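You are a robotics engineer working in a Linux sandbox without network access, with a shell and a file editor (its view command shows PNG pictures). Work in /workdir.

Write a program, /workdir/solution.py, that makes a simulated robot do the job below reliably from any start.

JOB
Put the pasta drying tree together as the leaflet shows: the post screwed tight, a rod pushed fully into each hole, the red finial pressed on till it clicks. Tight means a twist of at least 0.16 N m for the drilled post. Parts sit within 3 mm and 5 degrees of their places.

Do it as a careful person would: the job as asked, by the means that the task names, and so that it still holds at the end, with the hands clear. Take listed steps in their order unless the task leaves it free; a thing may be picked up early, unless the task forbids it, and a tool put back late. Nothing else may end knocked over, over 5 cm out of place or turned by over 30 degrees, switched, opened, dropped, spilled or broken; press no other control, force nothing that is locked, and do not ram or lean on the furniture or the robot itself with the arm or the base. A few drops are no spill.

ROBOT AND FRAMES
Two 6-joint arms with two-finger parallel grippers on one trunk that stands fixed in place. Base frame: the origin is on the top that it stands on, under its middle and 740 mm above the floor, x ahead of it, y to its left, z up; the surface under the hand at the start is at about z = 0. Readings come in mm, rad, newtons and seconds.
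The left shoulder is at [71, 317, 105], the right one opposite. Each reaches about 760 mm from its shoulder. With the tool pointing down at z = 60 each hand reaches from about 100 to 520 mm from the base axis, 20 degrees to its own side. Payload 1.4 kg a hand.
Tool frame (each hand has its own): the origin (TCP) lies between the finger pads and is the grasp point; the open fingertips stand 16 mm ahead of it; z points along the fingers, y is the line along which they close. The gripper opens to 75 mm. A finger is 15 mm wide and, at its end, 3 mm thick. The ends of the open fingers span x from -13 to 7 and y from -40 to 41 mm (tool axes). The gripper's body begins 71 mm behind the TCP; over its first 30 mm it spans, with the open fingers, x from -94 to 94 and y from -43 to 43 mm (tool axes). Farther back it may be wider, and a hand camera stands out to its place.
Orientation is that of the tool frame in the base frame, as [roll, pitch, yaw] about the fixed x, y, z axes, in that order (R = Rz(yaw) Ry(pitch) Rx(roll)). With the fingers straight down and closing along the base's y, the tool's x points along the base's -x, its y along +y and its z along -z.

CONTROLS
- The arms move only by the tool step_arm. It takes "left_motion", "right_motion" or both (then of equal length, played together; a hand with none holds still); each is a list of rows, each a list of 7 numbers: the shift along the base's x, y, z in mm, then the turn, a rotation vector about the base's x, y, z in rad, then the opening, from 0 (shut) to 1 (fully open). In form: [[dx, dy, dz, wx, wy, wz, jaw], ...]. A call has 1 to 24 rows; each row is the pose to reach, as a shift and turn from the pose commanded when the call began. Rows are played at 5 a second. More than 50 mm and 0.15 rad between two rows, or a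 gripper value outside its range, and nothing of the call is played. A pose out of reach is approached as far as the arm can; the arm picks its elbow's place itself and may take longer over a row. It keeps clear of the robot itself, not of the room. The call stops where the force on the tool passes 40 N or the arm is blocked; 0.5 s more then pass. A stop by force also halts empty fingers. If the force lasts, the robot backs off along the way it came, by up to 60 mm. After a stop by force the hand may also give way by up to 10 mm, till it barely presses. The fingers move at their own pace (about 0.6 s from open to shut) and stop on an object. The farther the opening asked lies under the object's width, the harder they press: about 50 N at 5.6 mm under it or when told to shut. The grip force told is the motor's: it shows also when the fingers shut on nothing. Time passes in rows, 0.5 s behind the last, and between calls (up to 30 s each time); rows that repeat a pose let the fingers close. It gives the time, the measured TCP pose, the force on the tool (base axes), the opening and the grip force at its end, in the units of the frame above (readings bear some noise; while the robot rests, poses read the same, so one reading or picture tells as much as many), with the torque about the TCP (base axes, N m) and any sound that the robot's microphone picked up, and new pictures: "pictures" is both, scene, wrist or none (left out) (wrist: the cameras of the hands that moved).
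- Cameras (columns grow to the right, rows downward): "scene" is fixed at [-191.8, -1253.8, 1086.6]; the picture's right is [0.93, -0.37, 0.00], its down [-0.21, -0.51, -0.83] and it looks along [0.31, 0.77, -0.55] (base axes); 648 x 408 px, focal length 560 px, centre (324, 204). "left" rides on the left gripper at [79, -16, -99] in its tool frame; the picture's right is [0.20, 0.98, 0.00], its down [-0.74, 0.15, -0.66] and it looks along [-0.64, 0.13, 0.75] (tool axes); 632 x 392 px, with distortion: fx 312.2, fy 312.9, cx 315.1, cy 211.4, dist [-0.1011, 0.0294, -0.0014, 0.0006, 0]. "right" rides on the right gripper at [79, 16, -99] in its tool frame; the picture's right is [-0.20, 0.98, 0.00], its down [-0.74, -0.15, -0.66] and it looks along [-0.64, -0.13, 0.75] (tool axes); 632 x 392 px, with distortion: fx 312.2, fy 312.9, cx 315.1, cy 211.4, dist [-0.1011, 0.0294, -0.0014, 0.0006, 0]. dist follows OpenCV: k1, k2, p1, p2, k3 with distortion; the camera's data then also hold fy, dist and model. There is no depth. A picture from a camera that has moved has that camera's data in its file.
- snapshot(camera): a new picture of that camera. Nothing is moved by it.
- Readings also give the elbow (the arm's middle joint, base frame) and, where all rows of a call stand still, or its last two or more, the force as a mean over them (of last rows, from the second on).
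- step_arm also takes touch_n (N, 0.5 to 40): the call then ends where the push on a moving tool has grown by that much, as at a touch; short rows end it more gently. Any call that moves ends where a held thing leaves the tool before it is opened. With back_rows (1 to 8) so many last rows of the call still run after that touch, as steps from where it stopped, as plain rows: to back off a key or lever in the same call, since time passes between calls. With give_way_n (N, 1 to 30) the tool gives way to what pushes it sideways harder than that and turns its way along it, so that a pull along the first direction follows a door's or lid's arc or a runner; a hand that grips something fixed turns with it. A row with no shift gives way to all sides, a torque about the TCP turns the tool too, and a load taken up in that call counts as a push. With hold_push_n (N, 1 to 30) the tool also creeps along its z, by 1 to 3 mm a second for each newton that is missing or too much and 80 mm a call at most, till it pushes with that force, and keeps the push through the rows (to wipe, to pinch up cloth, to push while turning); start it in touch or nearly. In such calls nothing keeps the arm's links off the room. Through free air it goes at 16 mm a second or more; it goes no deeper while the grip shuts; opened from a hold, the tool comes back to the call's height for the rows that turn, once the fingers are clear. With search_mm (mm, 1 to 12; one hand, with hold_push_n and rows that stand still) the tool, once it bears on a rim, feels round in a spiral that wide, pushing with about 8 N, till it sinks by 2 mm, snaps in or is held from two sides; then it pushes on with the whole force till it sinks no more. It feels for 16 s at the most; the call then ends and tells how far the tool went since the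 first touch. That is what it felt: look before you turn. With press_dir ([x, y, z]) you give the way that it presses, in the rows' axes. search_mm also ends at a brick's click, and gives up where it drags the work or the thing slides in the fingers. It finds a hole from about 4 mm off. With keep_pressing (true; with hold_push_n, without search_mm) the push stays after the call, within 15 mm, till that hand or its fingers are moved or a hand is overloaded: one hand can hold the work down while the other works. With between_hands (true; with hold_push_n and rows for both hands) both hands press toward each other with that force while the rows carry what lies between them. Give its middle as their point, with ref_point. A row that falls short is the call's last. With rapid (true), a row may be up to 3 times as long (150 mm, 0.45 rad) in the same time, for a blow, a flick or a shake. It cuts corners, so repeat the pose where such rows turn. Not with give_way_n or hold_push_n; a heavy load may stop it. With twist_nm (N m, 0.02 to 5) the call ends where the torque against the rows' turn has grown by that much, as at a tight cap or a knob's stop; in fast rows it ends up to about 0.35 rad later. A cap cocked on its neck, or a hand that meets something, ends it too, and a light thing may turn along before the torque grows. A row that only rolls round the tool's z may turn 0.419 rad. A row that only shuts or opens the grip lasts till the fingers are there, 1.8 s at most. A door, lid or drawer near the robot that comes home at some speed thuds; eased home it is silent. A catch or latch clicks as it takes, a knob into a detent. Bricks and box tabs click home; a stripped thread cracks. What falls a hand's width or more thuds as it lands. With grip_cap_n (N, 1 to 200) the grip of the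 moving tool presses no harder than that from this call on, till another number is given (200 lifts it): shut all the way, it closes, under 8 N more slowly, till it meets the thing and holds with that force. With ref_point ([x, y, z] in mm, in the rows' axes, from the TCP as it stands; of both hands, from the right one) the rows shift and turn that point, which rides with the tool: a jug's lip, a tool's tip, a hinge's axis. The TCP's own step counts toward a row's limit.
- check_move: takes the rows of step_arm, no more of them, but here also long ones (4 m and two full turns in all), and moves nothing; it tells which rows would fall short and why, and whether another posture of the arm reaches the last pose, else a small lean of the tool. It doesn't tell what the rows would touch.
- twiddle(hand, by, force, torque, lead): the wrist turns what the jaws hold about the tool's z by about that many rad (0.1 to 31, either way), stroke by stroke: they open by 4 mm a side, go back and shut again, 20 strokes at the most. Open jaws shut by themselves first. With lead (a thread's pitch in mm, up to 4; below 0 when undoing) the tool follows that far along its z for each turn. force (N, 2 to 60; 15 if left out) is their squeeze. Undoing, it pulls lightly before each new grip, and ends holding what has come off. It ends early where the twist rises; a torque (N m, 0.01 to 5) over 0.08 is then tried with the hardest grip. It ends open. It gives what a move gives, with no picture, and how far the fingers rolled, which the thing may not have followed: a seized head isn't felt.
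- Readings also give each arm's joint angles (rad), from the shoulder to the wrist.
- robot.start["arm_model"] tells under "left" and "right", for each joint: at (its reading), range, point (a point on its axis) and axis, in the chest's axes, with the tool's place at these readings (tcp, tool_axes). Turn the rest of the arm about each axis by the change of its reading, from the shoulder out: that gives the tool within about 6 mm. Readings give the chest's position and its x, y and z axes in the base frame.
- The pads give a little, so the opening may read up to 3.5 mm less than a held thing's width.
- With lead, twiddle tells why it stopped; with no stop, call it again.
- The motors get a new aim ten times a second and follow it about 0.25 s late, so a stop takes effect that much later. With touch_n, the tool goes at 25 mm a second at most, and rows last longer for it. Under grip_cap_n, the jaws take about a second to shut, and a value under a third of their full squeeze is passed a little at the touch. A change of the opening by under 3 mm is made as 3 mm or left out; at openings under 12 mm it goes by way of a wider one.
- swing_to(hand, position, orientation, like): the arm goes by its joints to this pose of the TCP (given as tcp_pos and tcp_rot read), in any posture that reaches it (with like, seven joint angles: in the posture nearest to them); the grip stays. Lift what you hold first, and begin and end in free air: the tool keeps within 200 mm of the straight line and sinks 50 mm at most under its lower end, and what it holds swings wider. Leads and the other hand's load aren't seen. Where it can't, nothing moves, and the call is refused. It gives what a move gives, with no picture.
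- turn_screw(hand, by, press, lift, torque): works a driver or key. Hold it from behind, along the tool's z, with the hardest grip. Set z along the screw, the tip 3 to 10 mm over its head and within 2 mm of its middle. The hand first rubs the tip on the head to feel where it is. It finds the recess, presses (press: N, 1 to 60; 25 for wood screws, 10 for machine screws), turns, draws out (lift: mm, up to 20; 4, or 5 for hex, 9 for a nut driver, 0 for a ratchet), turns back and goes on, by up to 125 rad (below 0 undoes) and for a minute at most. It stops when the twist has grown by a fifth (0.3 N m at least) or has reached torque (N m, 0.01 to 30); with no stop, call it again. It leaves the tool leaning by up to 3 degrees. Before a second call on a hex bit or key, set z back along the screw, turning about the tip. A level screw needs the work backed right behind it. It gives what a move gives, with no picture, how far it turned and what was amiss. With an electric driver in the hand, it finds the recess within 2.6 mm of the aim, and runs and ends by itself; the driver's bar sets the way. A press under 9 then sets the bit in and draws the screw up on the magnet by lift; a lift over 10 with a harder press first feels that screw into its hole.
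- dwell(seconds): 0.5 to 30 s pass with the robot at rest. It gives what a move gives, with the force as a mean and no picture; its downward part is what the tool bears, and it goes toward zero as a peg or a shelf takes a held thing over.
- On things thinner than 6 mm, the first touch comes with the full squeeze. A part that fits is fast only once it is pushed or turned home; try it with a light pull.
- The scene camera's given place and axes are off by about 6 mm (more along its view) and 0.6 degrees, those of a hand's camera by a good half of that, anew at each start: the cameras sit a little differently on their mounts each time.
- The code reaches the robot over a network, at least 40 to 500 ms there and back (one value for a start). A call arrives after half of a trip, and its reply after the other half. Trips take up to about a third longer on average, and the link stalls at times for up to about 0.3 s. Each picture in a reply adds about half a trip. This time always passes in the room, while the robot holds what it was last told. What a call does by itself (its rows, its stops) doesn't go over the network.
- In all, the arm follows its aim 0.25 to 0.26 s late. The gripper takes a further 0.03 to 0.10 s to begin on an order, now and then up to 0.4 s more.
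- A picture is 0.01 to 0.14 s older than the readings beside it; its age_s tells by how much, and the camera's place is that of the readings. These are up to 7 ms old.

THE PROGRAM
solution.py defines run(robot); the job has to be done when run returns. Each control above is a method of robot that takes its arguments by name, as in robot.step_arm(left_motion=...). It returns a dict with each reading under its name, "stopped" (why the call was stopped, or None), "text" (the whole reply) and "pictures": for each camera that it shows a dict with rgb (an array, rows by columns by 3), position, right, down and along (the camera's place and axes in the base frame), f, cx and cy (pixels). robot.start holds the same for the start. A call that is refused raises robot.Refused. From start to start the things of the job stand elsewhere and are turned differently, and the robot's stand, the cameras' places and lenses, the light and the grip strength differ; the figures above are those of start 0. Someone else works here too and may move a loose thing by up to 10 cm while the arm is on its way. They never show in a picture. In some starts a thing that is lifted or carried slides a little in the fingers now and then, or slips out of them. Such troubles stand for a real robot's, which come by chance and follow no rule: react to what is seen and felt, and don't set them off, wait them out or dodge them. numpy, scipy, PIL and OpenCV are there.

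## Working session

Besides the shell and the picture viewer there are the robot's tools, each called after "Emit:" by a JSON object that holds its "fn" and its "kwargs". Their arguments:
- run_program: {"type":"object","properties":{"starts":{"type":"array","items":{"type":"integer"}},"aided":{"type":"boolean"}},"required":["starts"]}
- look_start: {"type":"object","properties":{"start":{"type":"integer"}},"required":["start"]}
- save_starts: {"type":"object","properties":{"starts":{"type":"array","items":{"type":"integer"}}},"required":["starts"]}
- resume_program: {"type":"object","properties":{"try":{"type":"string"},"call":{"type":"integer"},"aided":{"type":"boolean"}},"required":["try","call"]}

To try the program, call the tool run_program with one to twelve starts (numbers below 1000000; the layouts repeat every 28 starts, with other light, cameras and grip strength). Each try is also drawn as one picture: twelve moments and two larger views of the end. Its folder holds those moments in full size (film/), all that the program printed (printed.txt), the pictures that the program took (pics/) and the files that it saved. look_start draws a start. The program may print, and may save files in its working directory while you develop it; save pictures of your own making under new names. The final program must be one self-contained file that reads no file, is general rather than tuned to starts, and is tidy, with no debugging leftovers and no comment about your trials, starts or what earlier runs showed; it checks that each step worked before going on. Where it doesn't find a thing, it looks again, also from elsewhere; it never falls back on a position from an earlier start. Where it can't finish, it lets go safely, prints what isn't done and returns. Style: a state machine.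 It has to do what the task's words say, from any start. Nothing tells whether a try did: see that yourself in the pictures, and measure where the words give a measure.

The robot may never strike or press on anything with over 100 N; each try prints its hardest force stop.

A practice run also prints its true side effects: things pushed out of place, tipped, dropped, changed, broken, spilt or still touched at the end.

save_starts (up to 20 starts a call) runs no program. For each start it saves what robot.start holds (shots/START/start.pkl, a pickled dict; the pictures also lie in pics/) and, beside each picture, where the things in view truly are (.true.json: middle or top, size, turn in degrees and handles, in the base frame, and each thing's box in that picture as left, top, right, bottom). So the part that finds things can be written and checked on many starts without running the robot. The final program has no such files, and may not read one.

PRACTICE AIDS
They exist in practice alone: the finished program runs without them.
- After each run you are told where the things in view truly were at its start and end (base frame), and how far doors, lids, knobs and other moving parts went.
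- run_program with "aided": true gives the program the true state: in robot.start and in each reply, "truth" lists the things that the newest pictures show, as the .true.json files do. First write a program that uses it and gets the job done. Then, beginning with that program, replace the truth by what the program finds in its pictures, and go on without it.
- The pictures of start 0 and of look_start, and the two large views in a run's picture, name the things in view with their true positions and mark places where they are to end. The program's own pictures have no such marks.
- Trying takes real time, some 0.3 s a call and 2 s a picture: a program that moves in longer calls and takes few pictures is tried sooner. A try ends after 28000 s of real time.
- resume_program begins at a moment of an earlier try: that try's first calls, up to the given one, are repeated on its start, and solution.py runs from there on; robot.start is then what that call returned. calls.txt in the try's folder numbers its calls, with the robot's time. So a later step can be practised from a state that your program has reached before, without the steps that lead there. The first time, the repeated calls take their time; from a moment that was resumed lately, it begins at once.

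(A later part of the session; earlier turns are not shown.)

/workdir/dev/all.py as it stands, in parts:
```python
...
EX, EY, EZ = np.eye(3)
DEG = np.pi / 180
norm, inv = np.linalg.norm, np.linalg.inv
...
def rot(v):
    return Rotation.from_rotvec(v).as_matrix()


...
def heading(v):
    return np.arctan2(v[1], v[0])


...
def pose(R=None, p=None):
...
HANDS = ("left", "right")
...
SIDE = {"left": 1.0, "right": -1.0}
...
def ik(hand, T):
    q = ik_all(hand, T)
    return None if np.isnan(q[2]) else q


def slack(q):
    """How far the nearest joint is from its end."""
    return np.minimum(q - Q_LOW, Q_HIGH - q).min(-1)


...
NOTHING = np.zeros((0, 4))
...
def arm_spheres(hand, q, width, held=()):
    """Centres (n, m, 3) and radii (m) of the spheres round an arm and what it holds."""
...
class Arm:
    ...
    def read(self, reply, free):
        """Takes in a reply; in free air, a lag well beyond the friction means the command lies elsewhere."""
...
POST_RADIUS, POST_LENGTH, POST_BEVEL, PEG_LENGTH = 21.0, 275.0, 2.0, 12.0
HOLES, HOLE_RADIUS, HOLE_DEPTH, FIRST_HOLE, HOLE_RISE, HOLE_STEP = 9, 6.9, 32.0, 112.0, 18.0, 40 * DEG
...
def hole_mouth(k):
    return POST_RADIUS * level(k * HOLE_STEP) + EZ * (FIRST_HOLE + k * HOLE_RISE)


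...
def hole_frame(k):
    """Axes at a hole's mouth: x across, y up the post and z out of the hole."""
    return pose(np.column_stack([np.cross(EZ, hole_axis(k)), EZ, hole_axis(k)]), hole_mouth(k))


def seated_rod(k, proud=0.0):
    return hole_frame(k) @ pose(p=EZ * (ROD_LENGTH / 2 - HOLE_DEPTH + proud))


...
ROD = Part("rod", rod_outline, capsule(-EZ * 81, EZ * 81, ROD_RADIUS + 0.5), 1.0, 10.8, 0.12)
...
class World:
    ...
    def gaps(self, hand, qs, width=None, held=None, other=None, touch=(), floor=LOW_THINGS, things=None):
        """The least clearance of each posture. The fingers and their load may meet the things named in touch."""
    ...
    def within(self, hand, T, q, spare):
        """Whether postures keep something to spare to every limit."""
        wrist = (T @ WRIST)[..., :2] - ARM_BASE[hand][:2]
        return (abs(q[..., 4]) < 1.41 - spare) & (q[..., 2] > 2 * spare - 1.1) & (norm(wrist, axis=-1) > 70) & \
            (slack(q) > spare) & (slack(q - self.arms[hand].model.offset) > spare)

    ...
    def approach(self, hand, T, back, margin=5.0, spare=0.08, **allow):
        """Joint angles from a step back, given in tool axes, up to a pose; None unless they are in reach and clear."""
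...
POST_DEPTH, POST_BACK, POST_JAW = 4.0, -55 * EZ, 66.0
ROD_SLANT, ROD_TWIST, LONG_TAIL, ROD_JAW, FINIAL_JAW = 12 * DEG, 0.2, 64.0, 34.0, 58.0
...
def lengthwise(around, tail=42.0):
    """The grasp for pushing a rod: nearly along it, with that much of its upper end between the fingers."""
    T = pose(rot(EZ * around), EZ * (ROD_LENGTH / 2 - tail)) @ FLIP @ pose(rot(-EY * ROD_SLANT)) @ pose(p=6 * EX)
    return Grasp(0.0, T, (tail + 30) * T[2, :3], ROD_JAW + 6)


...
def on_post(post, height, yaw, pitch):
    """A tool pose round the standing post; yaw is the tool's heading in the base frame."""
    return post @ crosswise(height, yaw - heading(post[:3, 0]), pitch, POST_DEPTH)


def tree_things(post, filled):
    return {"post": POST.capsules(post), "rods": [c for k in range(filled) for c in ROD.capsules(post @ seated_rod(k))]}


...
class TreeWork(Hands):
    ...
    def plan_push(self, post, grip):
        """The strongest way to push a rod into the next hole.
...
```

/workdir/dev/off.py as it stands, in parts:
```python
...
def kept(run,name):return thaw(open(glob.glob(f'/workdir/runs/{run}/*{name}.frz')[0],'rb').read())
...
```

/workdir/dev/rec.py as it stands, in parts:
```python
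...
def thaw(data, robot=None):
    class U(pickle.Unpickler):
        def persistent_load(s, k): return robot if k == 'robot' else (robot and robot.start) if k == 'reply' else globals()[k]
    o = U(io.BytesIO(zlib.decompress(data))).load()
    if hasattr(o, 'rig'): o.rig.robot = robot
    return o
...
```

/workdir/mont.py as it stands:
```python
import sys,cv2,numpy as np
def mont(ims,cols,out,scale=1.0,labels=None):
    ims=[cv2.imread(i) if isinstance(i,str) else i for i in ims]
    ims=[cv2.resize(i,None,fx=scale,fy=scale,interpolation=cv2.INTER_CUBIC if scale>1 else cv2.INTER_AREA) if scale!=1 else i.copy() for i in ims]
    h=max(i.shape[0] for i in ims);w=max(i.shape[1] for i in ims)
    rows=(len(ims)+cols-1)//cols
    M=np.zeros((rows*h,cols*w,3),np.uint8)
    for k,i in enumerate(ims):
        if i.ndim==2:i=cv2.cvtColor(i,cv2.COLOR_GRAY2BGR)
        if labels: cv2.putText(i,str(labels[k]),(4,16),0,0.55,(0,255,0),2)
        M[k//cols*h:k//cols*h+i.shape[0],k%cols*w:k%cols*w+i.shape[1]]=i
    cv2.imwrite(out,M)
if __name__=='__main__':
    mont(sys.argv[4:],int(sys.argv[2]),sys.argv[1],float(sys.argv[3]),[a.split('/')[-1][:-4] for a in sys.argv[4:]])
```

```bash
cd /workdir; for r in 8 14; do echo == $r; grep "TROUBLE\|  finial\|  rod \|STOP" runs/045_start$r/out.txt | sed 's/needed.*proud//; s/np.float64//g' | grep -v "^  rod.*0.9 \[(-\?0" | cut -c1-210; done; grep "^> " runs/045_start8/out.txt | tail -32 | tr '\n' ' '
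```

```text
== 8
  rod 512 4  [0.  7.9 1.2] 0.4 [(0.5)]
  rod 642 6  [ 0.  22.8  8.7] 0.7 [(-0.1)]
  TROUBLE 642 the rod stands out []
  rod 676 6  [ 3.4 -3.3 -2.3] 0.4 [(0.7)]
  TROUBLE 691 the left hand missed the rod [('fetch_rod', 2335), ('pick', 1728), ('g', 2830), ('close_on', 1672)]
  TROUBLE 778 the left hand missed the rod [('fetch_rod', 2335), ('pick', 1728), ('g', 2830), ('close_on', 1672)]
  TROUBLE 827 the left hand missed the rod [('fetch_rod', 2335), ('pick', 1728), ('g', 2830), ('close_on', 1672)]
  TROUBLE 858 no rod is within reach []
  TROUBLE 899 the left hand missed the rod [('fetch_rod', 2335), ('pick', 1728), ('g', 2830), ('close_on', 1672)]
  TROUBLE 986 the left hand missed the rod [('fetch_rod', 2335), ('pick', 1728), ('g', 2830), ('close_on', 1672)]
  TROUBLE 1017 no rod is within reach []
  TROUBLE 1096 the right hand missed the rod [('pass_rod', 2362), ('pass_over', 2342), ('hand_over', 1787), ('g', 2830), ('close_on', 1672)]
  TROUBLE 1114 the right hand missed the rod [('pass_rod', 2362), ('pass_over', 2342), ('hand_over', 1787), ('g', 2830), ('close_on', 1672)]
  TROUBLE 1169 the rod has fallen from its hole [('check_rod', 2516)]
  TROUBLE 1267 the finial isn't where it was [('fetch_finial', 2556)]
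  finial [629.4 -88.1  25.7] tilt 1.56 [('nial', [570.0, 189.0, 18.0], -45.0, 0)]
  TROUBLE 1301 the finial is out of reach [('fetch_finial', 2573)]
  TROUBLE 1327 the finial isn't where it was [('fetch_finial', 2556)]
  TROUBLE 1346 the right arm can't reach [('fetch_finial', 2553), ('look_at', 1638), ('go', 1610)]
  TROUBLE 1370 the finial isn't where it was [('fetch_finial', 2556)]
  TROUBLE 1386 the right arm can't reach [('fetch_finial', 2553), ('look_at', 1638), ('go', 1610)]
  finial [565.9 183.4   9.7] tilt 0.38 [('nial', [570.0, 189.0, 18.0], -45.0, 0)]
   finial 0 [16.4  0.4 13.4] 1.59 ([333.0, -40.0, 168.0], -157.0, 0) ([329.0, -40.0, 340.0], -122.0, 1)
   finial 0 [16.4  0.4 13.4] 0.08 ([333.0, -40.0, 168.0], -157.0, 0) ([334.0, -38.0, 331.0], -121.0, 1)
   finial 0 [16.4  0.4 13.4] 0.17 ([333.0, -40.0, 168.0], -157.0, 0) ([331.0, -40.0, 333.0], -121.0, 1)
   finial 0 [16.4  0.4 13.4] 0.98 ([333.0, -40.0, 168.0], -157.0, 0) ([331.0, -40.0, 327.0], -121.0, 1)
   finial 0 [16.4  0.4 13.4] 0.93 ([333.0, -40.0, 168.0], -157.0, 0) ([332.0, -39.0, 326.0], -121.0, 1)
   finial 0 [16.4  0.4 13.4] 1.03 ([332.0, -40.0, 168.0], -157.0, 0) ([332.0, -39.0, 326.0], -121.0, 1)
   finial 2.5 [16.6  0.3 13.2] 0.68 ([333.0, -40.0, 168.0], -157.0, 0) ([332.0, -39.0, 341.0], -121.0, 1)
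   finial 2.5 [16.6  0.3 13.2] 0.14 ([333.0, -40.0, 168.0], -157.0, 0) ([333.0, -42.0, 332.0], -121.0, 1)
   finial 2.5 [16.6  0.3 13.2] 0.54 ([332.0, -40.0, 168.0], -157.0, 0) ([332.0, -40.0, 321.0], -121.0, 1)
== 14
  rod 535 5  [0.9 8.3 1.3] 0.4 [(-0.0)]
  TROUBLE 607 the left hand missed the rod [('fetch_rod', 2335), ('pick', 1728), ('g', 2830), ('close_on', 1672)]
  TROUBLE 693 the rod isn't where it was [('fetch_rod', 2335), ('pick', 1727)]
  TROUBLE 709 the rod isn't where it was [('fetch_rod', 2335), ('pick', 1727)]
  finial [277.7 692.1  14. ] tilt 0.73 [('nial', [278.0, 694.0, 18.0], -39.0, 0)]
   finial 0 [14.5  0.3 19.1] 0.85 ([333.0, 176.0, 168.0], 16.0, 0) ([334.0, 182.0, 337.0], 42.0, 1)
   finial 0 [14.5  0.3 19.1] 0.19 ([333.0, 176.0, 168.0], 16.0, 0) ([331.0, 176.0, 332.0], 42.0, 1)
   finial 0 [14.5  0.3 19.1] 0.62 ([333.0, 176.0, 168.0], 16.0, 0) ([331.0, 176.0, 326.0], 42.0, 1)
   finial 0 [14.5  0.3 19.1] 0.38 ([333.0, 176.0, 168.0], 16.0, 0) ([332.0, 176.0, 321.0], 43.0, 1)
> pass_rod 1211 t3311 r5747 > hold_post 1215 t3319 r5764 > start_rod 1226 t3342 r5857 > push_rod 1241 t3392 r6064 > check_rod 1243 t3396 r6069 > retighten 1253 t3419 r6117 > find_tree 1259 t3435 r6153 > fetch_finial 1267 t3472 r6187 > recover 1269 t3479 r6193 > find_tree 1274 t3492 r6225 > fetch_finial 1301 t3593 r6359 > recover 1306 t3607 r6371 > find_tree 1311 t3619 r6403 > fetch_finial 1327 t3677 r6457 > recover 1329 t3684 r6462 > find_tree 1334 t3697 r6496 > fetch_finial 1346 t3748 r6545 > recover 1348 t3757 r6551 > find_tree 1354 t3777 r6590 > fetch_finial 1370 t3834 r6650 > recover 1372 t3841 r6655 > find_tree 1377 t3855 r6689 > fetch_finial 1386 t3901 r6736 > recover 1388 t3910 r6745 > find_tree 1393 t3923 r6779 > fetch_finial 1445 t4098 r6962 > pass_finial 1455 t4123 r7010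 > pass_finial 1466 t4154 r7068 > pass_finial 1466 t4154 r7068 > set_finial 1499 t4222 r7209 > press_finial 1515 t4256 r7258 > finish 1517 t4268 r7266 
```

```bash
cd /workdir; cat dev/rec.py | head -50; cat > dev/t75.py <<'E'
exec(open('/workdir/dev/off.py').read())
np.set_printoptions(precision=3)
J=kept('045_start12','cp_702_fetch_rod');W=J.world
print({h:J.arms[h].model.offset for h in HANDS},J.post[:3,3],J.site,W.up,len(W.clutter),J.pusher)
print(W.clutter[norm(W.clutter[:,:2]-J.site,axis=1)<400].round())
grip=inv(lengthwise(0).T);k=J.filled
for ph in (80,92,104,116,128):
    post=pose(rot(EZ*(SIDE[J.pusher]*ph*DEG-k*HOLE_STEP)),np.r_[J.site,J.post[2,3]]);hole=post@hole_frame(k);out=hole[:3,2]
    allow=dict(held=NOTHING,other=NOTHING,things=tree_things(post,k),floor=35);ok=[]
    for around in np.arange(0,360,15)*DEG:
        ok.append(''.join('x' if W.approach(J.pusher,post@seated_rod(k)@pose(rot(EZ*(around+tw)))@inv(grip),back*grip[:3,2],m,sp,width=w,**allow) is not None else '.' for tw,back,m,sp,w in [(0,90,8,.1,ROD_JAW)]+[(s*ROD_TWIST,32,4,.02,ROD.width) for s in (-1,1)]))
    allow.update(things=tree_things(post,k+1),touch=['post'],floor=25);H=[]
    for rise,pitch in [(18,0.),(20,.17),(23,.35)]:
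        s=''
        for yaw in np.arange(-100,101,10)*DEG+heading(out):
            T=on_post(post,min(hole_mouth(k)[2]+rise,POST_LENGTH-7),yaw,pitch);p=W.approach(J.holder,T,POST_BACK,3,.1,width=POST_JAW,**allow)
            s+='x' if p is not None else 'g' if W.approach(J.holder,T,POST_BACK,-999,.1,width=POST_JAW,**allow) is not None else 'r' if W.approach(J.holder,T,POST_BACK,-999,0.,width=POST_JAW,**allow) is not None else '.'
        H.append(s)
    print(ph,[(i*15,o) for i,o in enumerate(ok) if 'x' in o],H,J.plan_push(post,grip)[0])
E
python3 dev/t75.py
```

```text
import pickle, time, traceback, io, base64, zlib
class Rec:
    def __init__(s, robot):
        s._r = robot; s.Refused = robot.Refused; s.start = robot.start; s.log = []; s.note('start', {}, robot.start); s.t0 = time.time(); s.first = 0
    def note(s, name, a, r):
        r = dict(r); r['pictures'] = {c: {k: v for k, v in p.items() if k != 'rgb'} for c, p in r.get('pictures', {}).items()}
        s.log.append((name, a, r))
    def __getattr__(s, name):
        def f(**a):
            if len(s.log) > 5000: raise KeyboardInterrupt('too many calls')
            r = getattr(s._r, name)(**a); s.note(name, a, r); return r
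        return f
    def save(s): pickle.dump(s.log, open('log.pkl', 'wb'))
def extra(r): return [l for l in r['text'].split('\n') if not l.startswith(('left_', 'right_', 'chest', 'time')) and 'allow a turn' not in l]
np.set_printoptions(precision=1, suppress=True, linewidth=170)
def freeze(obj):
    class P(pickle.Pickler):
        def persistent_id(s, o):
            if isinstance(o, Rec): return 'robot'
            if isinstance(o, Part): return next(k for k, v in globals().items() if v is o and k.isupper())
            if isinstance(o, dict) and 'pictures' in o and 'text' in o: return 'reply'
            if isinstance(o, type) and globals().get(o.__name__) is o and o.__module__ == Rec.__module__: return o.__name__
    b = io.BytesIO(); P(b, 4).dump(obj); return zlib.compress(b.getvalue(), 1)
def thaw(data, robot=None):
    class U(pickle.Unpickler):
        def persistent_load(s, k): return robot if k == 'robot' else (robot and robot.start) if k == 'reply' else globals()[k]
    o = U(io.BytesIO(zlib.decompress(data))).load()
    if hasattr(o, 'rig'): o.rig.robot = robot
    return o
def keep(name, obj): open(name + '.frz', 'wb').write(freeze(obj))
def mark(job, name):
    r = job.rig.robot; keep('cp_%d_%s' % (r.first + len(r.log) - 1, name), job); say('MARK', r.first + len(r.log) - 1, name)
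def say(*a):
    with open('out.txt', 'a') as f: print(*[round(float(x), 2) if isinstance(x, (float, np.floating)) else x for x in a], file=f)
def true(job, *names, camera='scene'):
    r = job.rig.robot.snapshot(camera=camera) if camera else job.rig.robot.log[-1][2]
    return [(t['name'][-4:], t['centre'], t.get('yaw'), t.get('tilt')) for t in r.get('truth', []) if any(n in t['name'] for n in names) and 'board' not in t['name']]
def feel(J,h,tag=''):
    a=J.arms[h];r=J.rig.robot.dwell(seconds=1.0);J.rig.take(r)
    tau=jacobian(h,a.motors).T@np.r_[np.array(r[h+'_force'])/1000,r[h+'_ft_torque']]
    say(tag,'lag',((a.aim-a.motors)*1000).round(),'tau/K',(-tau/STIFFNESS*1000).round(),'F',r[h+'_force'],'p',a.pose[:3,3],extra(r))

def resync(J):
    """Rebuilds the commands by wiggling in free air."""
    for h,a in J.arms.items():
        if h in J.rig.touching: continue
        J.rig.touching.add(h);c=a.aim.copy();Q=[]
        for s in (1,-1,1,-1):
            J.rig.play({h:paced(h,np.array([a.aim,c+s*np.array([.02,.03,-.03,.04,.04,.04]),c]),0.3)},rest=2);Q.append(a.motors)
{'left': array([ 0.005,  0.013, -0.005, -0.027, -0.011,  0.021]), 'right': array([ 0.008,  0.007,  0.002, -0.04 , -0.015,  0.015])} [323.107 167.059  17.548] [325. 170.] [0.014 0.002 1.   ] 99 right
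[[ 489.  168.   71.   28.]
 [ 503.  178.   91.   28.]
 [ 542. -148.   76.   28.]
 [ 539. -144.   90.   28.]
 [ 530. -109.   78.   28.]
 [ 542. -109.   91.   28.]
 [ 525.  -28.   63.   28.]
 [ 542.  -36.   94.   28.]
 [ 527.    6.   67.   28.]
 [ 539.    4.   88.   28.]
 [ 526.   20.   65.   28.]
 [ 538.   67.   80.   28.]
 [ 542.   62.   92.   28.]
 [ 516.  263.   78.   28.]
 [ 543. -165.   96.   28.]
 [ 544. -128.   97.   28.]
 [ 568. -144.  137.   28.]
 [ 548. -118.  103.   28.]
 [ 574.  -90.  144.   28.]
 [ 561.  -68.  118.   28.]
 [ 562.  -65.  128.   28.]
 [ 554.  -47.  113.   28.]
 [ 577.  -32.  150.   28.]
 [ 553.  -13.  112.   28.]
 [ 552.   48.  117.   28.]
 [ 572.   47.  139.   28.]
 [ 554.   53.  113.   28.]
 [ 567.   63.  131.   28.]
 [ 589.  -90.  170.   28.]
 [ 583.  -79.  161.   28.]
 [ 587.  -47.  152.   28.]
 [ 587.  -34.  158.   28.]
 [ 610.  -40.  206.   28.]
 [ 583.    9.  157.   28.]
 [ 584.   14.  162.   28.]
 [ 611.    1.  204.   28.]
 [ 588.   22.  168.   28.]
 [ 600.   62.  188.   28.]
 [ 612.   62.  205.   28.]
 [ 613. -102.  210.   28.]
 [ 628.  -88.  234.   28.]
 [ 636.  -80.  247.   28.]
 [ 613.  -38.  210.   28.]
 [ 628.  -51.  235.   28.]
 [ 613.   -6.  210.   28.]
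 [ 630.  -16.  238.   28.]
 [ 620.   49.  227.   28.]
 [ 629.   19.  233.   28.]
 [ 613.   62.  209.   28.]
 [ 635.   56.  247.   28.]]
80 [] ['.............xggggg..', '............rxgggggr.', '............xxxggggg.'] 0.0
92 [(0, '.xx'), (15, '.xx'), (30, '.xx'), (45, '.xx'), (60, '.xx'), (75, '.xx'), (90, '.xx'), (105, '.xx'), (120, '.xx'), (135, '.xx'), (150, '.xx'), (165, '.xx'), (180, '.xx'), (195, '.x.'), (345, '..x')] ['..............gggggg.', '.............rggggggr', '.............xxgggggg'] 0.0
104 [(0, '.xx'), (15, '.xx'), (30, '.xx'), (45, '.xx'), (60, '.xx'), (75, '.xx'), (90, '.xx'), (105, '.xx'), (120, '.xx'), (135, '.xx'), (150, '.xx'), (165, '.xx'), (180, '.xx'), (195, '.x.'), (210, '.x.'), (330, '..x'), (345, '.xx')] ['...............rggggg', '..............rgggggg', '..............xgggggg'] 0.0
116 [(0, 'xxx'), (15, 'xxx'), (30, 'xxx'), (45, 'xxx'), (60, 'xxx'), (75, 'xxx'), (90, 'xxx'), (105, 'xxx'), (120, 'xxx'), (135, 'xxx'), (150, 'xxx'), (165, 'xxx'), (180, 'xxx'), (195, 'xx.'), (210, '.x.'), (330, '..x'), (345, 'xxx')] ['................rgg.g', '...............rggggg', '...............gggggg'] 0.0
128 [(0, 'xxx'), (15, 'xxx'), (30, 'xxx'), (45, 'xxx'), (60, 'xxx'), (75, 'xxx'), (90, 'xxx'), (105, 'xxx'), (120, 'xxx'), (135, 'xxx'), (150, 'xxx'), (165, 'xxx'), (180, 'xxx'), (195, 'xxx'), (210, '.x.'), (330, '..x'), (345, 'x.x')] ['.................rggg', '................rgggg', '................rgggg'] 0.0
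```

```bash
cd /workdir; cat > dev/t76.py <<'E'
exec(open('/workdir/dev/off.py').read())
import glob
run=sys.argv[1];J=thaw(open(sorted(glob.glob(f'runs/{run}/cp_*_fetch_rod.frz'))[0],'rb').read());W=J.world
np.set_printoptions(precision=3)
print(run,J.holder,{h:J.arms[h].model.offset for h in HANDS},J.site)
grip=inv(lengthwise(0).T);t=time.time()
for x in (310,335,360,385):
  row=''
  for y in (70,100,130,160):
    for k in (0,5,8):
        J.filled=k
        F=[J.plan_push(pose(rot(EZ*(SIDE[J.pusher]*ph*DEG-k*HOLE_STEP)),[x,y*SIDE[J.holder],J.post[2,3]]),grip)[0] for ph in np.arange(76,125,8)]
        row+=' %2.0f'%ndimage.minimum_filter1d(F,2).max()
    row+=' |'
  print(x,row,flush=True)
print(time.time()-t)
E
export OMP_NUM_THREADS=1; (python3 dev/t76.py 045_start12; python3 dev/t76.py 041_start39) > /tmp/o1 & (python3 dev/t76.py 045_start8; python3 dev/t76.py 045_start14) > /tmp/o2; wait; cat /tmp/o1 /tmp/o2
```

```text
045_start12 left {'left': array([ 0.005,  0.013, -0.005, -0.027, -0.011,  0.021]), 'right': array([ 0.008,  0.007,  0.002, -0.04 , -0.015,  0.015])} [325. 170.]
310   0  0  0 |  0 26 27 |  0 24  0 |  0 25  0 |
335   0 23 24 |  0 25  0 |  0 24  0 |  0 24  0 |
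360   0 21  0 |  0 22  0 |  0 21  0 |  0 23  0 |
385   0  0  0 |  0 21  0 |  0 20  0 |  0 22  0 |
13.528976917266846
041_start39 left {'left': array([ 0.018,  0.01 ,  0.003,  0.002,  0.012, -0.049]), 'right': array([ 0.007,  0.007,  0.002, -0.044,  0.046,  0.074])} [361.352 170.   ]
310   0 28 29 |  0 29 29 | 29 29 29 | 29 29 29 |
335   0 27 28 | 29 28 29 | 29 28 29 | 29 29 29 |
360   0 25 25 | 29 27 28 | 29 28 29 | 28 28 29 |
385  27 25 25 | 29 25 25 | 29 25 25 | 29 27 28 |
18.66652536392212
045_start8 right {'left': array([-0.006,  0.005,  0.008, -0.005, -0.017,  0.021]), 'right': array([-0.012,  0.013, -0.004,  0.035,  0.003, -0.008])} [ 325.    -109.213]
310   0 28 29 |  0 29 29 | 29 31 29 | 29 31 29 |
335   0 29 29 | 29 29 29 | 29 29 29 | 29 30 29 |
360   0 28 29 | 29 29 29 | 29 29 29 | 28 29 29 |
385  27 27 28 | 29 28 29 | 29 29 29 | 29 29 29 |
21.05130672454834
045_start14 left {'left': array([ 0.001,  0.012,  0.004, -0.006, -0.032, -0.005]), 'right': array([-0.003,  0.004,  0.008,  0.011, -0.014, -0.016])} [325. 170.]
310   0 28 29 |  0 29 29 | 29 29 29 | 29 29 29 |
335   0 27 28 | 29 28 29 | 29 28 29 | 29 29 29 |
360   0 25 25 | 29 27 28 | 29 28 29 | 28 28 29 |
385  27 25 25 | 29 25 25 | 29 25 25 | 29 27 28 |
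19.104077577590942
```

```bash
cd /workdir; cat > dev/t77.py <<'E'
exec(open('/workdir/dev/off.py').read())
np.set_printoptions(precision=2)
J=kept('045_start12','cp_702_fetch_rod');W=J.world;C=W.clutter
print(C[C[:,0]<480].round(),W.base)
grip=inv(lengthwise(0).T);k=8
post=pose(rot(EZ*(SIDE[J.pusher]*96*DEG-k*HOLE_STEP)),np.r_[J.site,J.post[2,3]])
for around in (0,1,2):
    T=post@seated_rod(k)@pose(rot(EZ*around))@inv(grip)@pose(p=90*grip[:3,2]);q=ik('right',T)
    print(q,slack(q),W.within('right',T,q,.1),W.gaps('right',q,ROD_JAW,NOTHING,NOTHING,things={}))
    c,r=arm_spheres('right',q,30);D=cdist(c[0],C[:,:3])-r[:,None]-28;print(D.min(),C[D.min(0).argmin()])
print(J.plan_push(post,grip)[0]);W.clutter=NOTHING;print(J.plan_push(post,grip)[0])
E
python3 dev/t77.py; cat > dev/t78.py <<'E'
exec(open('/workdir/dev/off.py').read())
for f in sorted(glob.glob('runs/0[34]*/cp_*_fetch_post.frz')):
    try:J=thaw(open(f,'rb').read())
    except Exception as e:continue
    C=J.world.clutter;C=C[(C[:,0]<450)&(C[:,0]>-100)&(abs(C[:,1])<600)];print(f.split('/')[1],len(J.world.clutter),C[:,:3].round().astype(int).tolist())
E
python3 dev/t78.py | cut -c1-220; grep -n "def calibrate" -A60 src/b_model.py | tail -32
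```

```text
[[ 273. -266.  318.   28.]
 [ 270. -257.  331.   28.]
 [ 274. -252.  334.   28.]] [254.27 203.39  -5.55]
[ 0.39 -0.33  0.9  -0.57  0.86  1.57] 0.4882036732051036 True [-23.72]
-23.71818222053963 [ 273.57 -251.78  333.91   28.  ]
[ 0.39 -0.29  0.95 -0.97  0.94  0.82] 0.529901891409279 True [-32.72]
-32.71579699080114 [ 273.57 -251.78  333.91   28.  ]
[ 0.4  -0.26  0.98 -1.16  1.12 -0.03] 0.37048658009713575 True [-33.4]
-33.402146026124306 [ 273.57 -251.78  333.91   28.  ]
0.0
28.71896036531013
030_start0 91 [[389, -584, 174], [417, -587, 177]]
030_start17 97 []
030_start7 86 []
031_start17 101 [[420, -572, 167], [449, -571, 169]]
031_start3 94 []
031_start7 88 []
032_start12 90 []
032_start17 84 [[435, -569, 173]]
032_start7 83 []
033_start12 90 []
033_start16 91 []
033_start19 92 []
038_start2 88 []
038_start44 95 []
038_start45 83 []
039_start63 92 []
039_start66 94 [[430, -581, 172], [422, -577, 170]]
039_start76 98 []
041_start32 88 []
041_start39 84 []
041_start50 92 []
044_start12 87 []
044_start44 97 []
044_start50 89 []
045_start12 99 [[273, -266, 318], [270, -257, 331], [274, -252, 334]]
045_start14 89 [[449, 204, 76]]
045_start8 82 []
240-            cameras[i] = pose(rot(own[3:]) @ C[:3, :3], C[:3, 3] + own[:3])
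241-        if step in (0, 3, 6, 9):
242-            points = rough_points(cameras, seen, spot, flat)
243-        R, sight = cameras[seen, :3, :3], points[spot] - cameras[seen, :3, 3]
244-        p = np.einsum("nji,nj->ni", R, sight)
245-        z = np.maximum(p[:, 2:], 30)
246-        miss = (p[:, :2] / z - flat) * f
247-        weight = (p[:, 2] > 30) / np.sqrt(1 + (miss ** 2).sum(1) / tolerance ** 2) / max(0.5, tolerance / 3)
248-        D = np.concatenate([np.eye(2) / z[:, None], (-p[:, :2] / z ** 2)[..., None]], 2) * f * weight[:, None, None]
249-        Jp = D @ R.transpose(0, 2, 1)
250-        Jc = np.concatenate([-Jp, Jp @ skew(sight)], 2)
251-        r = (miss * weight[:, None])[..., None]
252-        Hp = np.eye(3) * (30 / norm(points - [200, 0, 250], axis=1) ** 2)[:, None, None]
253-        Hc, W = np.zeros((n, 6, n, 6)), np.zeros((len(points), n, 6, 3))
254-        gp, gc = np.zeros((len(points), 3, 1)), np.zeros((n, 6, 1))
255-        np.add.at(Hp, spot, Jp.transpose(0, 2, 1) @ Jp)
256-        np.add.at(gp, spot, Jp.transpose(0, 2, 1) @ r)
257-        np.add.at(gc, seen, Jc.transpose(0, 2, 1) @ r)
258-        np.add.at(Hc.transpose(0, 2, 1, 3), (seen, seen), Jc.transpose(0, 2, 1) @ Jc)
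259-        W[spot[rows], seen[rows]] = Jc.transpose(0, 2, 1) @ Jp
260-        W, Hp = W.reshape(len(points), 6 * n, 3), np.linalg.inv(Hp)
261-        Y = W @ Hp
262-        H = Hc.reshape(6 * n, 6 * n) - np.tensordot(Y, W, ([0, 2], [0, 2]))
263-        g = gc.ravel() - (Y @ gp).sum(0)[:, 0]
264-        H, g = spreading.T @ H @ spreading + np.diag(spread ** -2.0), spreading.T @ g + x / spread ** 2
265-        for hand, seen_at in tips.items():
266-            part = slice(12 * HANDS.index(hand) + 6, 12 * HANDS.index(hand) + 12)
267-            for side, target in zip((-1, 1), seen_at):
268-                t = apply(inv(models[hand].mount), FINGERTIP * [1, side, 1])
269-                off = (t[:2] / t[2] - target) * f
270-                J = f / t[2] * np.c_[np.eye(2), -t[:2] / t[2]] @ np.c_[-np.eye(3), skew(t[None])[0]]
271-                trust = 1 / 0.5 ** 2 / (1 + off @ off / (3 * tolerance) ** 2)
```

```bash
cd /workdir; cat src/d_survey.py; sed -n 272,300p src/b_model.py; sed -n '/^def find_rods/,/^def /p;/^def rod_from_streak/,/^def /p;/^def find_ball/,/^def /p;/^def red(/,/^def /p' src/e_vision.py; grep -n "^def \|^class " src/e_vision.py | tr '\n' ' ' | cut -c1-2500
```

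```text
# ------------------------------------------------------------ the first look

HOME = np.array([0, -0.2, -0.2, 1.35, 0, 0])
SURVEY = {
    "left": np.array([
        [0.77, 0.0, -0.53, 1.34, -0.22, 1.58], [0.62, 0.12, -0.02, 1.33, 0.49, 1.77],
        [0.03, -0.61, 0.26, 1.29, 0.68, 1.72], [-0.66, -0.57, 0.61, 1.19, 0.91, 1.65],
        [-0.85, -0.18, 0.85, 0.11, 1.03, 1.81], [-0.51, 0.26, 0.09, 0.9, 1.11, 1.21],
        [-0.54, 0.61, -1.08, 0.81, 0.6, 1.76], [-0.46, -0.42, 0.3, 1.28, -0.04, 1.25],
        [-0.91, -0.58, 0.71, 0.9, -0.01, -1.24], [-0.67, -0.41, -0.01, 1.17, 0.19, -1.62],
        [1.39, -0.01, -0.07, 1.25, -0.81, -1.82], [0.81, -0.56, 0.44, 1.27, -1.11, -1.1],
        [0.35, -0.29, -0.1, 1.41, -0.6, -1.18], [-0.1, 0.41, -0.12, 1.07, -1.06, -1.08],
        [0.41, 0.82, -1.06, 1.36, -1.11, -0.44], [1.01, -0.29, 0.24, 1.37, -0.51, 0.48]]),
    "right": np.array([
        [-0.99, -0.11, -0.12, 1.22, 0.27, -1.56], [-0.65, -0.65, -0.16, 1.34, -0.02, -1.69],
        [0.05, -0.47, 0.17, 1.35, -0.72, -1.64], [0.5, -0.01, 0.48, 0.56, -1.14, -1.8],
        [0.96, -0.33, 0.4, 1.16, -0.82, -1.64], [1.06, -0.22, -0.12, 1.37, -0.5, -1.28],
        [0.36, 0.49, -0.78, 1.34, 0.13, -1.73], [0.86, -0.69, 0.13, 1.3, 0.32, 1.25],
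        [0.39, -0.25, -0.12, 1.41, 0.12, 1.26], [0.52, -0.67, 0.25, 1.37, -0.3, 1.54],
        [-0.41, 0.41, -0.56, 1.33, 1.07, 1.84], [0.29, -0.42, 0.94, 0.26, 1.08, 1.48],
        [-0.23, -0.6, 0.86, 0.61, 1.04, 1.53], [-0.52, -0.65, 0.83, 1.09, 1.09, 1.1],
        [-0.98, -0.46, 0.76, 1.11, 0.87, 0.36], [-0.95, 0.07, 0.04, 1.13, 0.97, 0.05]]),
}


def survey(rig):
    """Takes both hand cameras through varied postures over the table; returns the shots."""
    shots = []
    for stop in [dict.fromkeys(HANDS, HOME)] + [dict(zip(HANDS, qs)) for qs in zip(*SURVEY.values())] + \
            [dict.fromkeys(HANDS, HOME)]:
        rig.play({h: rig.rows(h, np.linspace(rig.arms[h].q, stop[h], 6)[1:]) for h in HANDS})
        shots += [(h, arm.motors, arm.way, rig.look(h, 12)) for h, arm in rig.arms.items()]
    return shots
                H[part, part] += trust * J.T @ J
                g[part] += trust * J.T @ off
        dx = -np.linalg.solve(H, g)
        x += dx
        points = points - (Hp @ (gp + W.transpose(0, 2, 1) @ (spreading @ dx)[:, None]))[..., 0]
    for view, C in zip(views, cameras):
        view.place(C)
    good = norm(miss, axis=1) < 1
    sure = (np.bincount(spot, good) > 2 * np.bincount(spot, ~good)) & (np.trace(Hp, axis1=1, axis2=2) < 8 ** 2)
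    return np.bincount(owner[seen[good]], minlength=2), points[sure]
def red(colour):
    t = tint(colour)
    return ramp(t[..., 0], -0.45, -0.7) * ramp(t[..., 1] - 0.7 * t[..., 0], 0.14, 0.26)


def vote(views, points, measure, least=1.0):
def rod_from_streak(view, ends, views):
    views = nearest_views(views, np.linspace(*ends, 7), 8)
    heights = np.array([(a, b) for a in range(2, 45, 3) for b in range(2, 45, 3) if abs(a - b) < 28], float)
    options = view.eye + (ends - view.eye) * ((heights - view.eye[2]) / (ends[:, 2] - view.eye[2]))[..., None]
    ways = unit(options[:, 1] - options[:, 0])
    total, _ = rod_contrast(views, np.linspace(options[:, 0], options[:, 1], 14), ways)
    best = (total.sum(0) - 0.002 * (abs(heights - 18).sum(1) + abs(heights[:, 0] - heights[:, 1]))).argmax()
    T = pose(frame_along(ways[best]), options[best].mean(0))
    spread = [8, 8, 15, 0.1, 0.1, 0]
    rough = fit(views, ROD_SIDES, T, spread, (5, 3))
    if rough.share < 0.3:
        return None
    slides = np.arange(-200, 201, 2.5)
    total, count = rod_contrast(views, apply(rough.T, np.outer(slides, EZ)), rough.T[:3, 2])
    gain = ndimage.uniform_filter1d((total - 0.07 * count) / np.maximum(count, 1), 68, mode="constant")
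    found = fit(views, ROD, rough.T @ pose(p=EZ * slides[gain.argmax()]), spread, (5, 3, 2))
    axis = np.linspace(*rod_ends(found.T), 20)
    green, blue = (np.median(vote(views, axis, lambda c, i=i: tint(c)[..., i])) for i in (0, 1))
    beech = -0.42 < green < 0.05 and -0.65 < blue < -0.06
    return found if beech and gain.max() > 0.02 and found.share > 0.5 and found.count > 25 and -6 < axis[:, 2].min() < 45 else None


def same_rod(A, B):
def find_rods(views, most=40):
    streaks = sorted(((score, i, ends) for i, v in enumerate(views) for score, ends in rod_streaks(v)), key=lambda s: -s[0])
    found = []
    for _, i, ends in streaks:
        line = np.linspace(ends.mean(0), ends.mean(0) + unit(views[i].eye - ends.mean(0)) * 90, 30) - \
            unit(views[i].eye - ends.mean(0)) * 35
        if found and capsule_gaps(line, [capsule(*rod_ends(f.T), 0) for f in found]).min() < 9:
            continue
        rod = rod_from_streak(views[i], ends, views)
        if rod is not None:
            twins = [f for f in found if same_rod(f.T, rod.T)]
            found = [f for f in found if f not in twins] + [max(twins + [rod], key=lambda f: f.count * f.share)]
        most -= 1
        if not most:
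            break
    return found


def find_ball(views):
def find_ball(views):
    """The finial as a red ball that lies on the table or on a board."""
    guesses = []
    for view in views:
        mask = cv2.morphologyEx((red(cv2.blur(view.colour, (3, 3))) > 0.5).astype(np.uint8), cv2.MORPH_OPEN, np.ones((3, 3)))
        for blob in cv2.findContours(mask, cv2.RETR_EXTERNAL, cv2.CHAIN_APPROX_NONE)[0]:
            if len(blob) > 20:
                middle = view.on_plane(np.array(cv2.minEnclosingCircle(blob)[0]), 22)
                size = norm(np.cross(view.rays(blob[:, 0]), middle - view.eye), axis=1)
                if 13 < size.max() < 28 and norm(middle[:2]) < 1100:
                    guesses.append((size.std() + norm(middle - view.eye) / 100, middle))
    fits, tried = [], []
    for _, middle in sorted(guesses, key=lambda g: g[0]):
        if len(tried) < 12 and all(norm(middle - other) > 10 for other in tried):
            tried.append(middle)
            near = nearest_views(views, middle + 18 * ring(6), 8)
            ball = fit(near, BALL, pose(p=middle), [20, 20, 8, 0, 0, 0], (10, 6, 3, 2))
            centre = ball.T[:3, 3]
            rings = [(v, centre + np.multiply.outer([10, 27], ring(16) @ frame_along(v.eye - centre).T)) for v in near]
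            counts = sum(v.sees(v.project(p)).sum(1) for v, p in rings) + np.full(2, 1e-6)
            within, beyond = sum(vote([v], p, red).sum(1) for v, p in rings) / counts
            if within - beyond > 0.55 and ball.share > 0.45 and ball.count > 14 and 5 < centre[2] < 60:
                fits.append(ball)
    return max(fits, key=lambda f: f.count * f.share, default=None)


def with_collar(views, centre):
15:def hole_mouth(k): 19:def hole_axis(k): 23:def hole_frame(k): 28:def seated_rod(k, proud=0.0): 32:def rod_ends(T): 38:def ring(count): 43:def side_outline(eye, radius, z0, z1, count): 49:def rim_outline(eye, radius, z, up, count): 56:def bevel_outline(eye, radius, z, bevel, count): 64:def moved_outline(T, outline): 68:def rod_outline(eye): 72:def foot_outline(eye): 78:def hole_outline(eye, k): 88:def post_outline(eye, holes): 93:class Part: 110:def drilled(holes): 115:def ball_outline(eye): 122:def beside_ball(eye, points): 127:def finial_outline(eye): 149:def tint(colour): 154:def common_shift(score, steps, normal, span): 166:def edge_offsets(view, outline, reach, bright, screens): 205:def end_offsets(view, T, reach, screens): 230:def rod_swing(view, tool, tip): 240:class Body: 272:def relative_motion(bodies, part, base, points): 276:def edge_equations(bodies, reach, end_reach): 297:def fit_together(bodies, reaches): 325:def fit_widely(bodies, reaches, shifts): 340:def trusted(*views): 344:def loose(view): 351:def fit(views, part, T, spread, reaches=(6, 4, 2, 1.5), about=(0, 0, 0)): 359:def ramp(x, a, b): 363:def stained(colour): 369:def red(colour): 374:def vote(views, points, measure, least=1.0): 385:def table_grid(step, z, middle=(420, 0), half=(400, 860)): 390:def disc(radius): 396:def peaks(score, size, floor, most): 401:def find_foot(views, near=None):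 414:def foot_grain(view, T, screens): 424:def grain_turn(before, after): 434:def hole_contrast(views, T, turns, holes=range(HOLES)): 450:def bar(length, width, a): 457:def find_lying_post(views): 477:def paleness(colour): 482:def gapes(view, hole): 490:def rod_streaks(view): 511:def rod_contrast(views, points, way): 523:def nearest_views(views, points, most): 529:def rod_from_streak(view, ends, views): 551:def same_rod(A, B): 555:def find_rods(views, most=40): 573:def find_ball(views): 599:def with_collar(views, centre): 621:def upright(views): 
```

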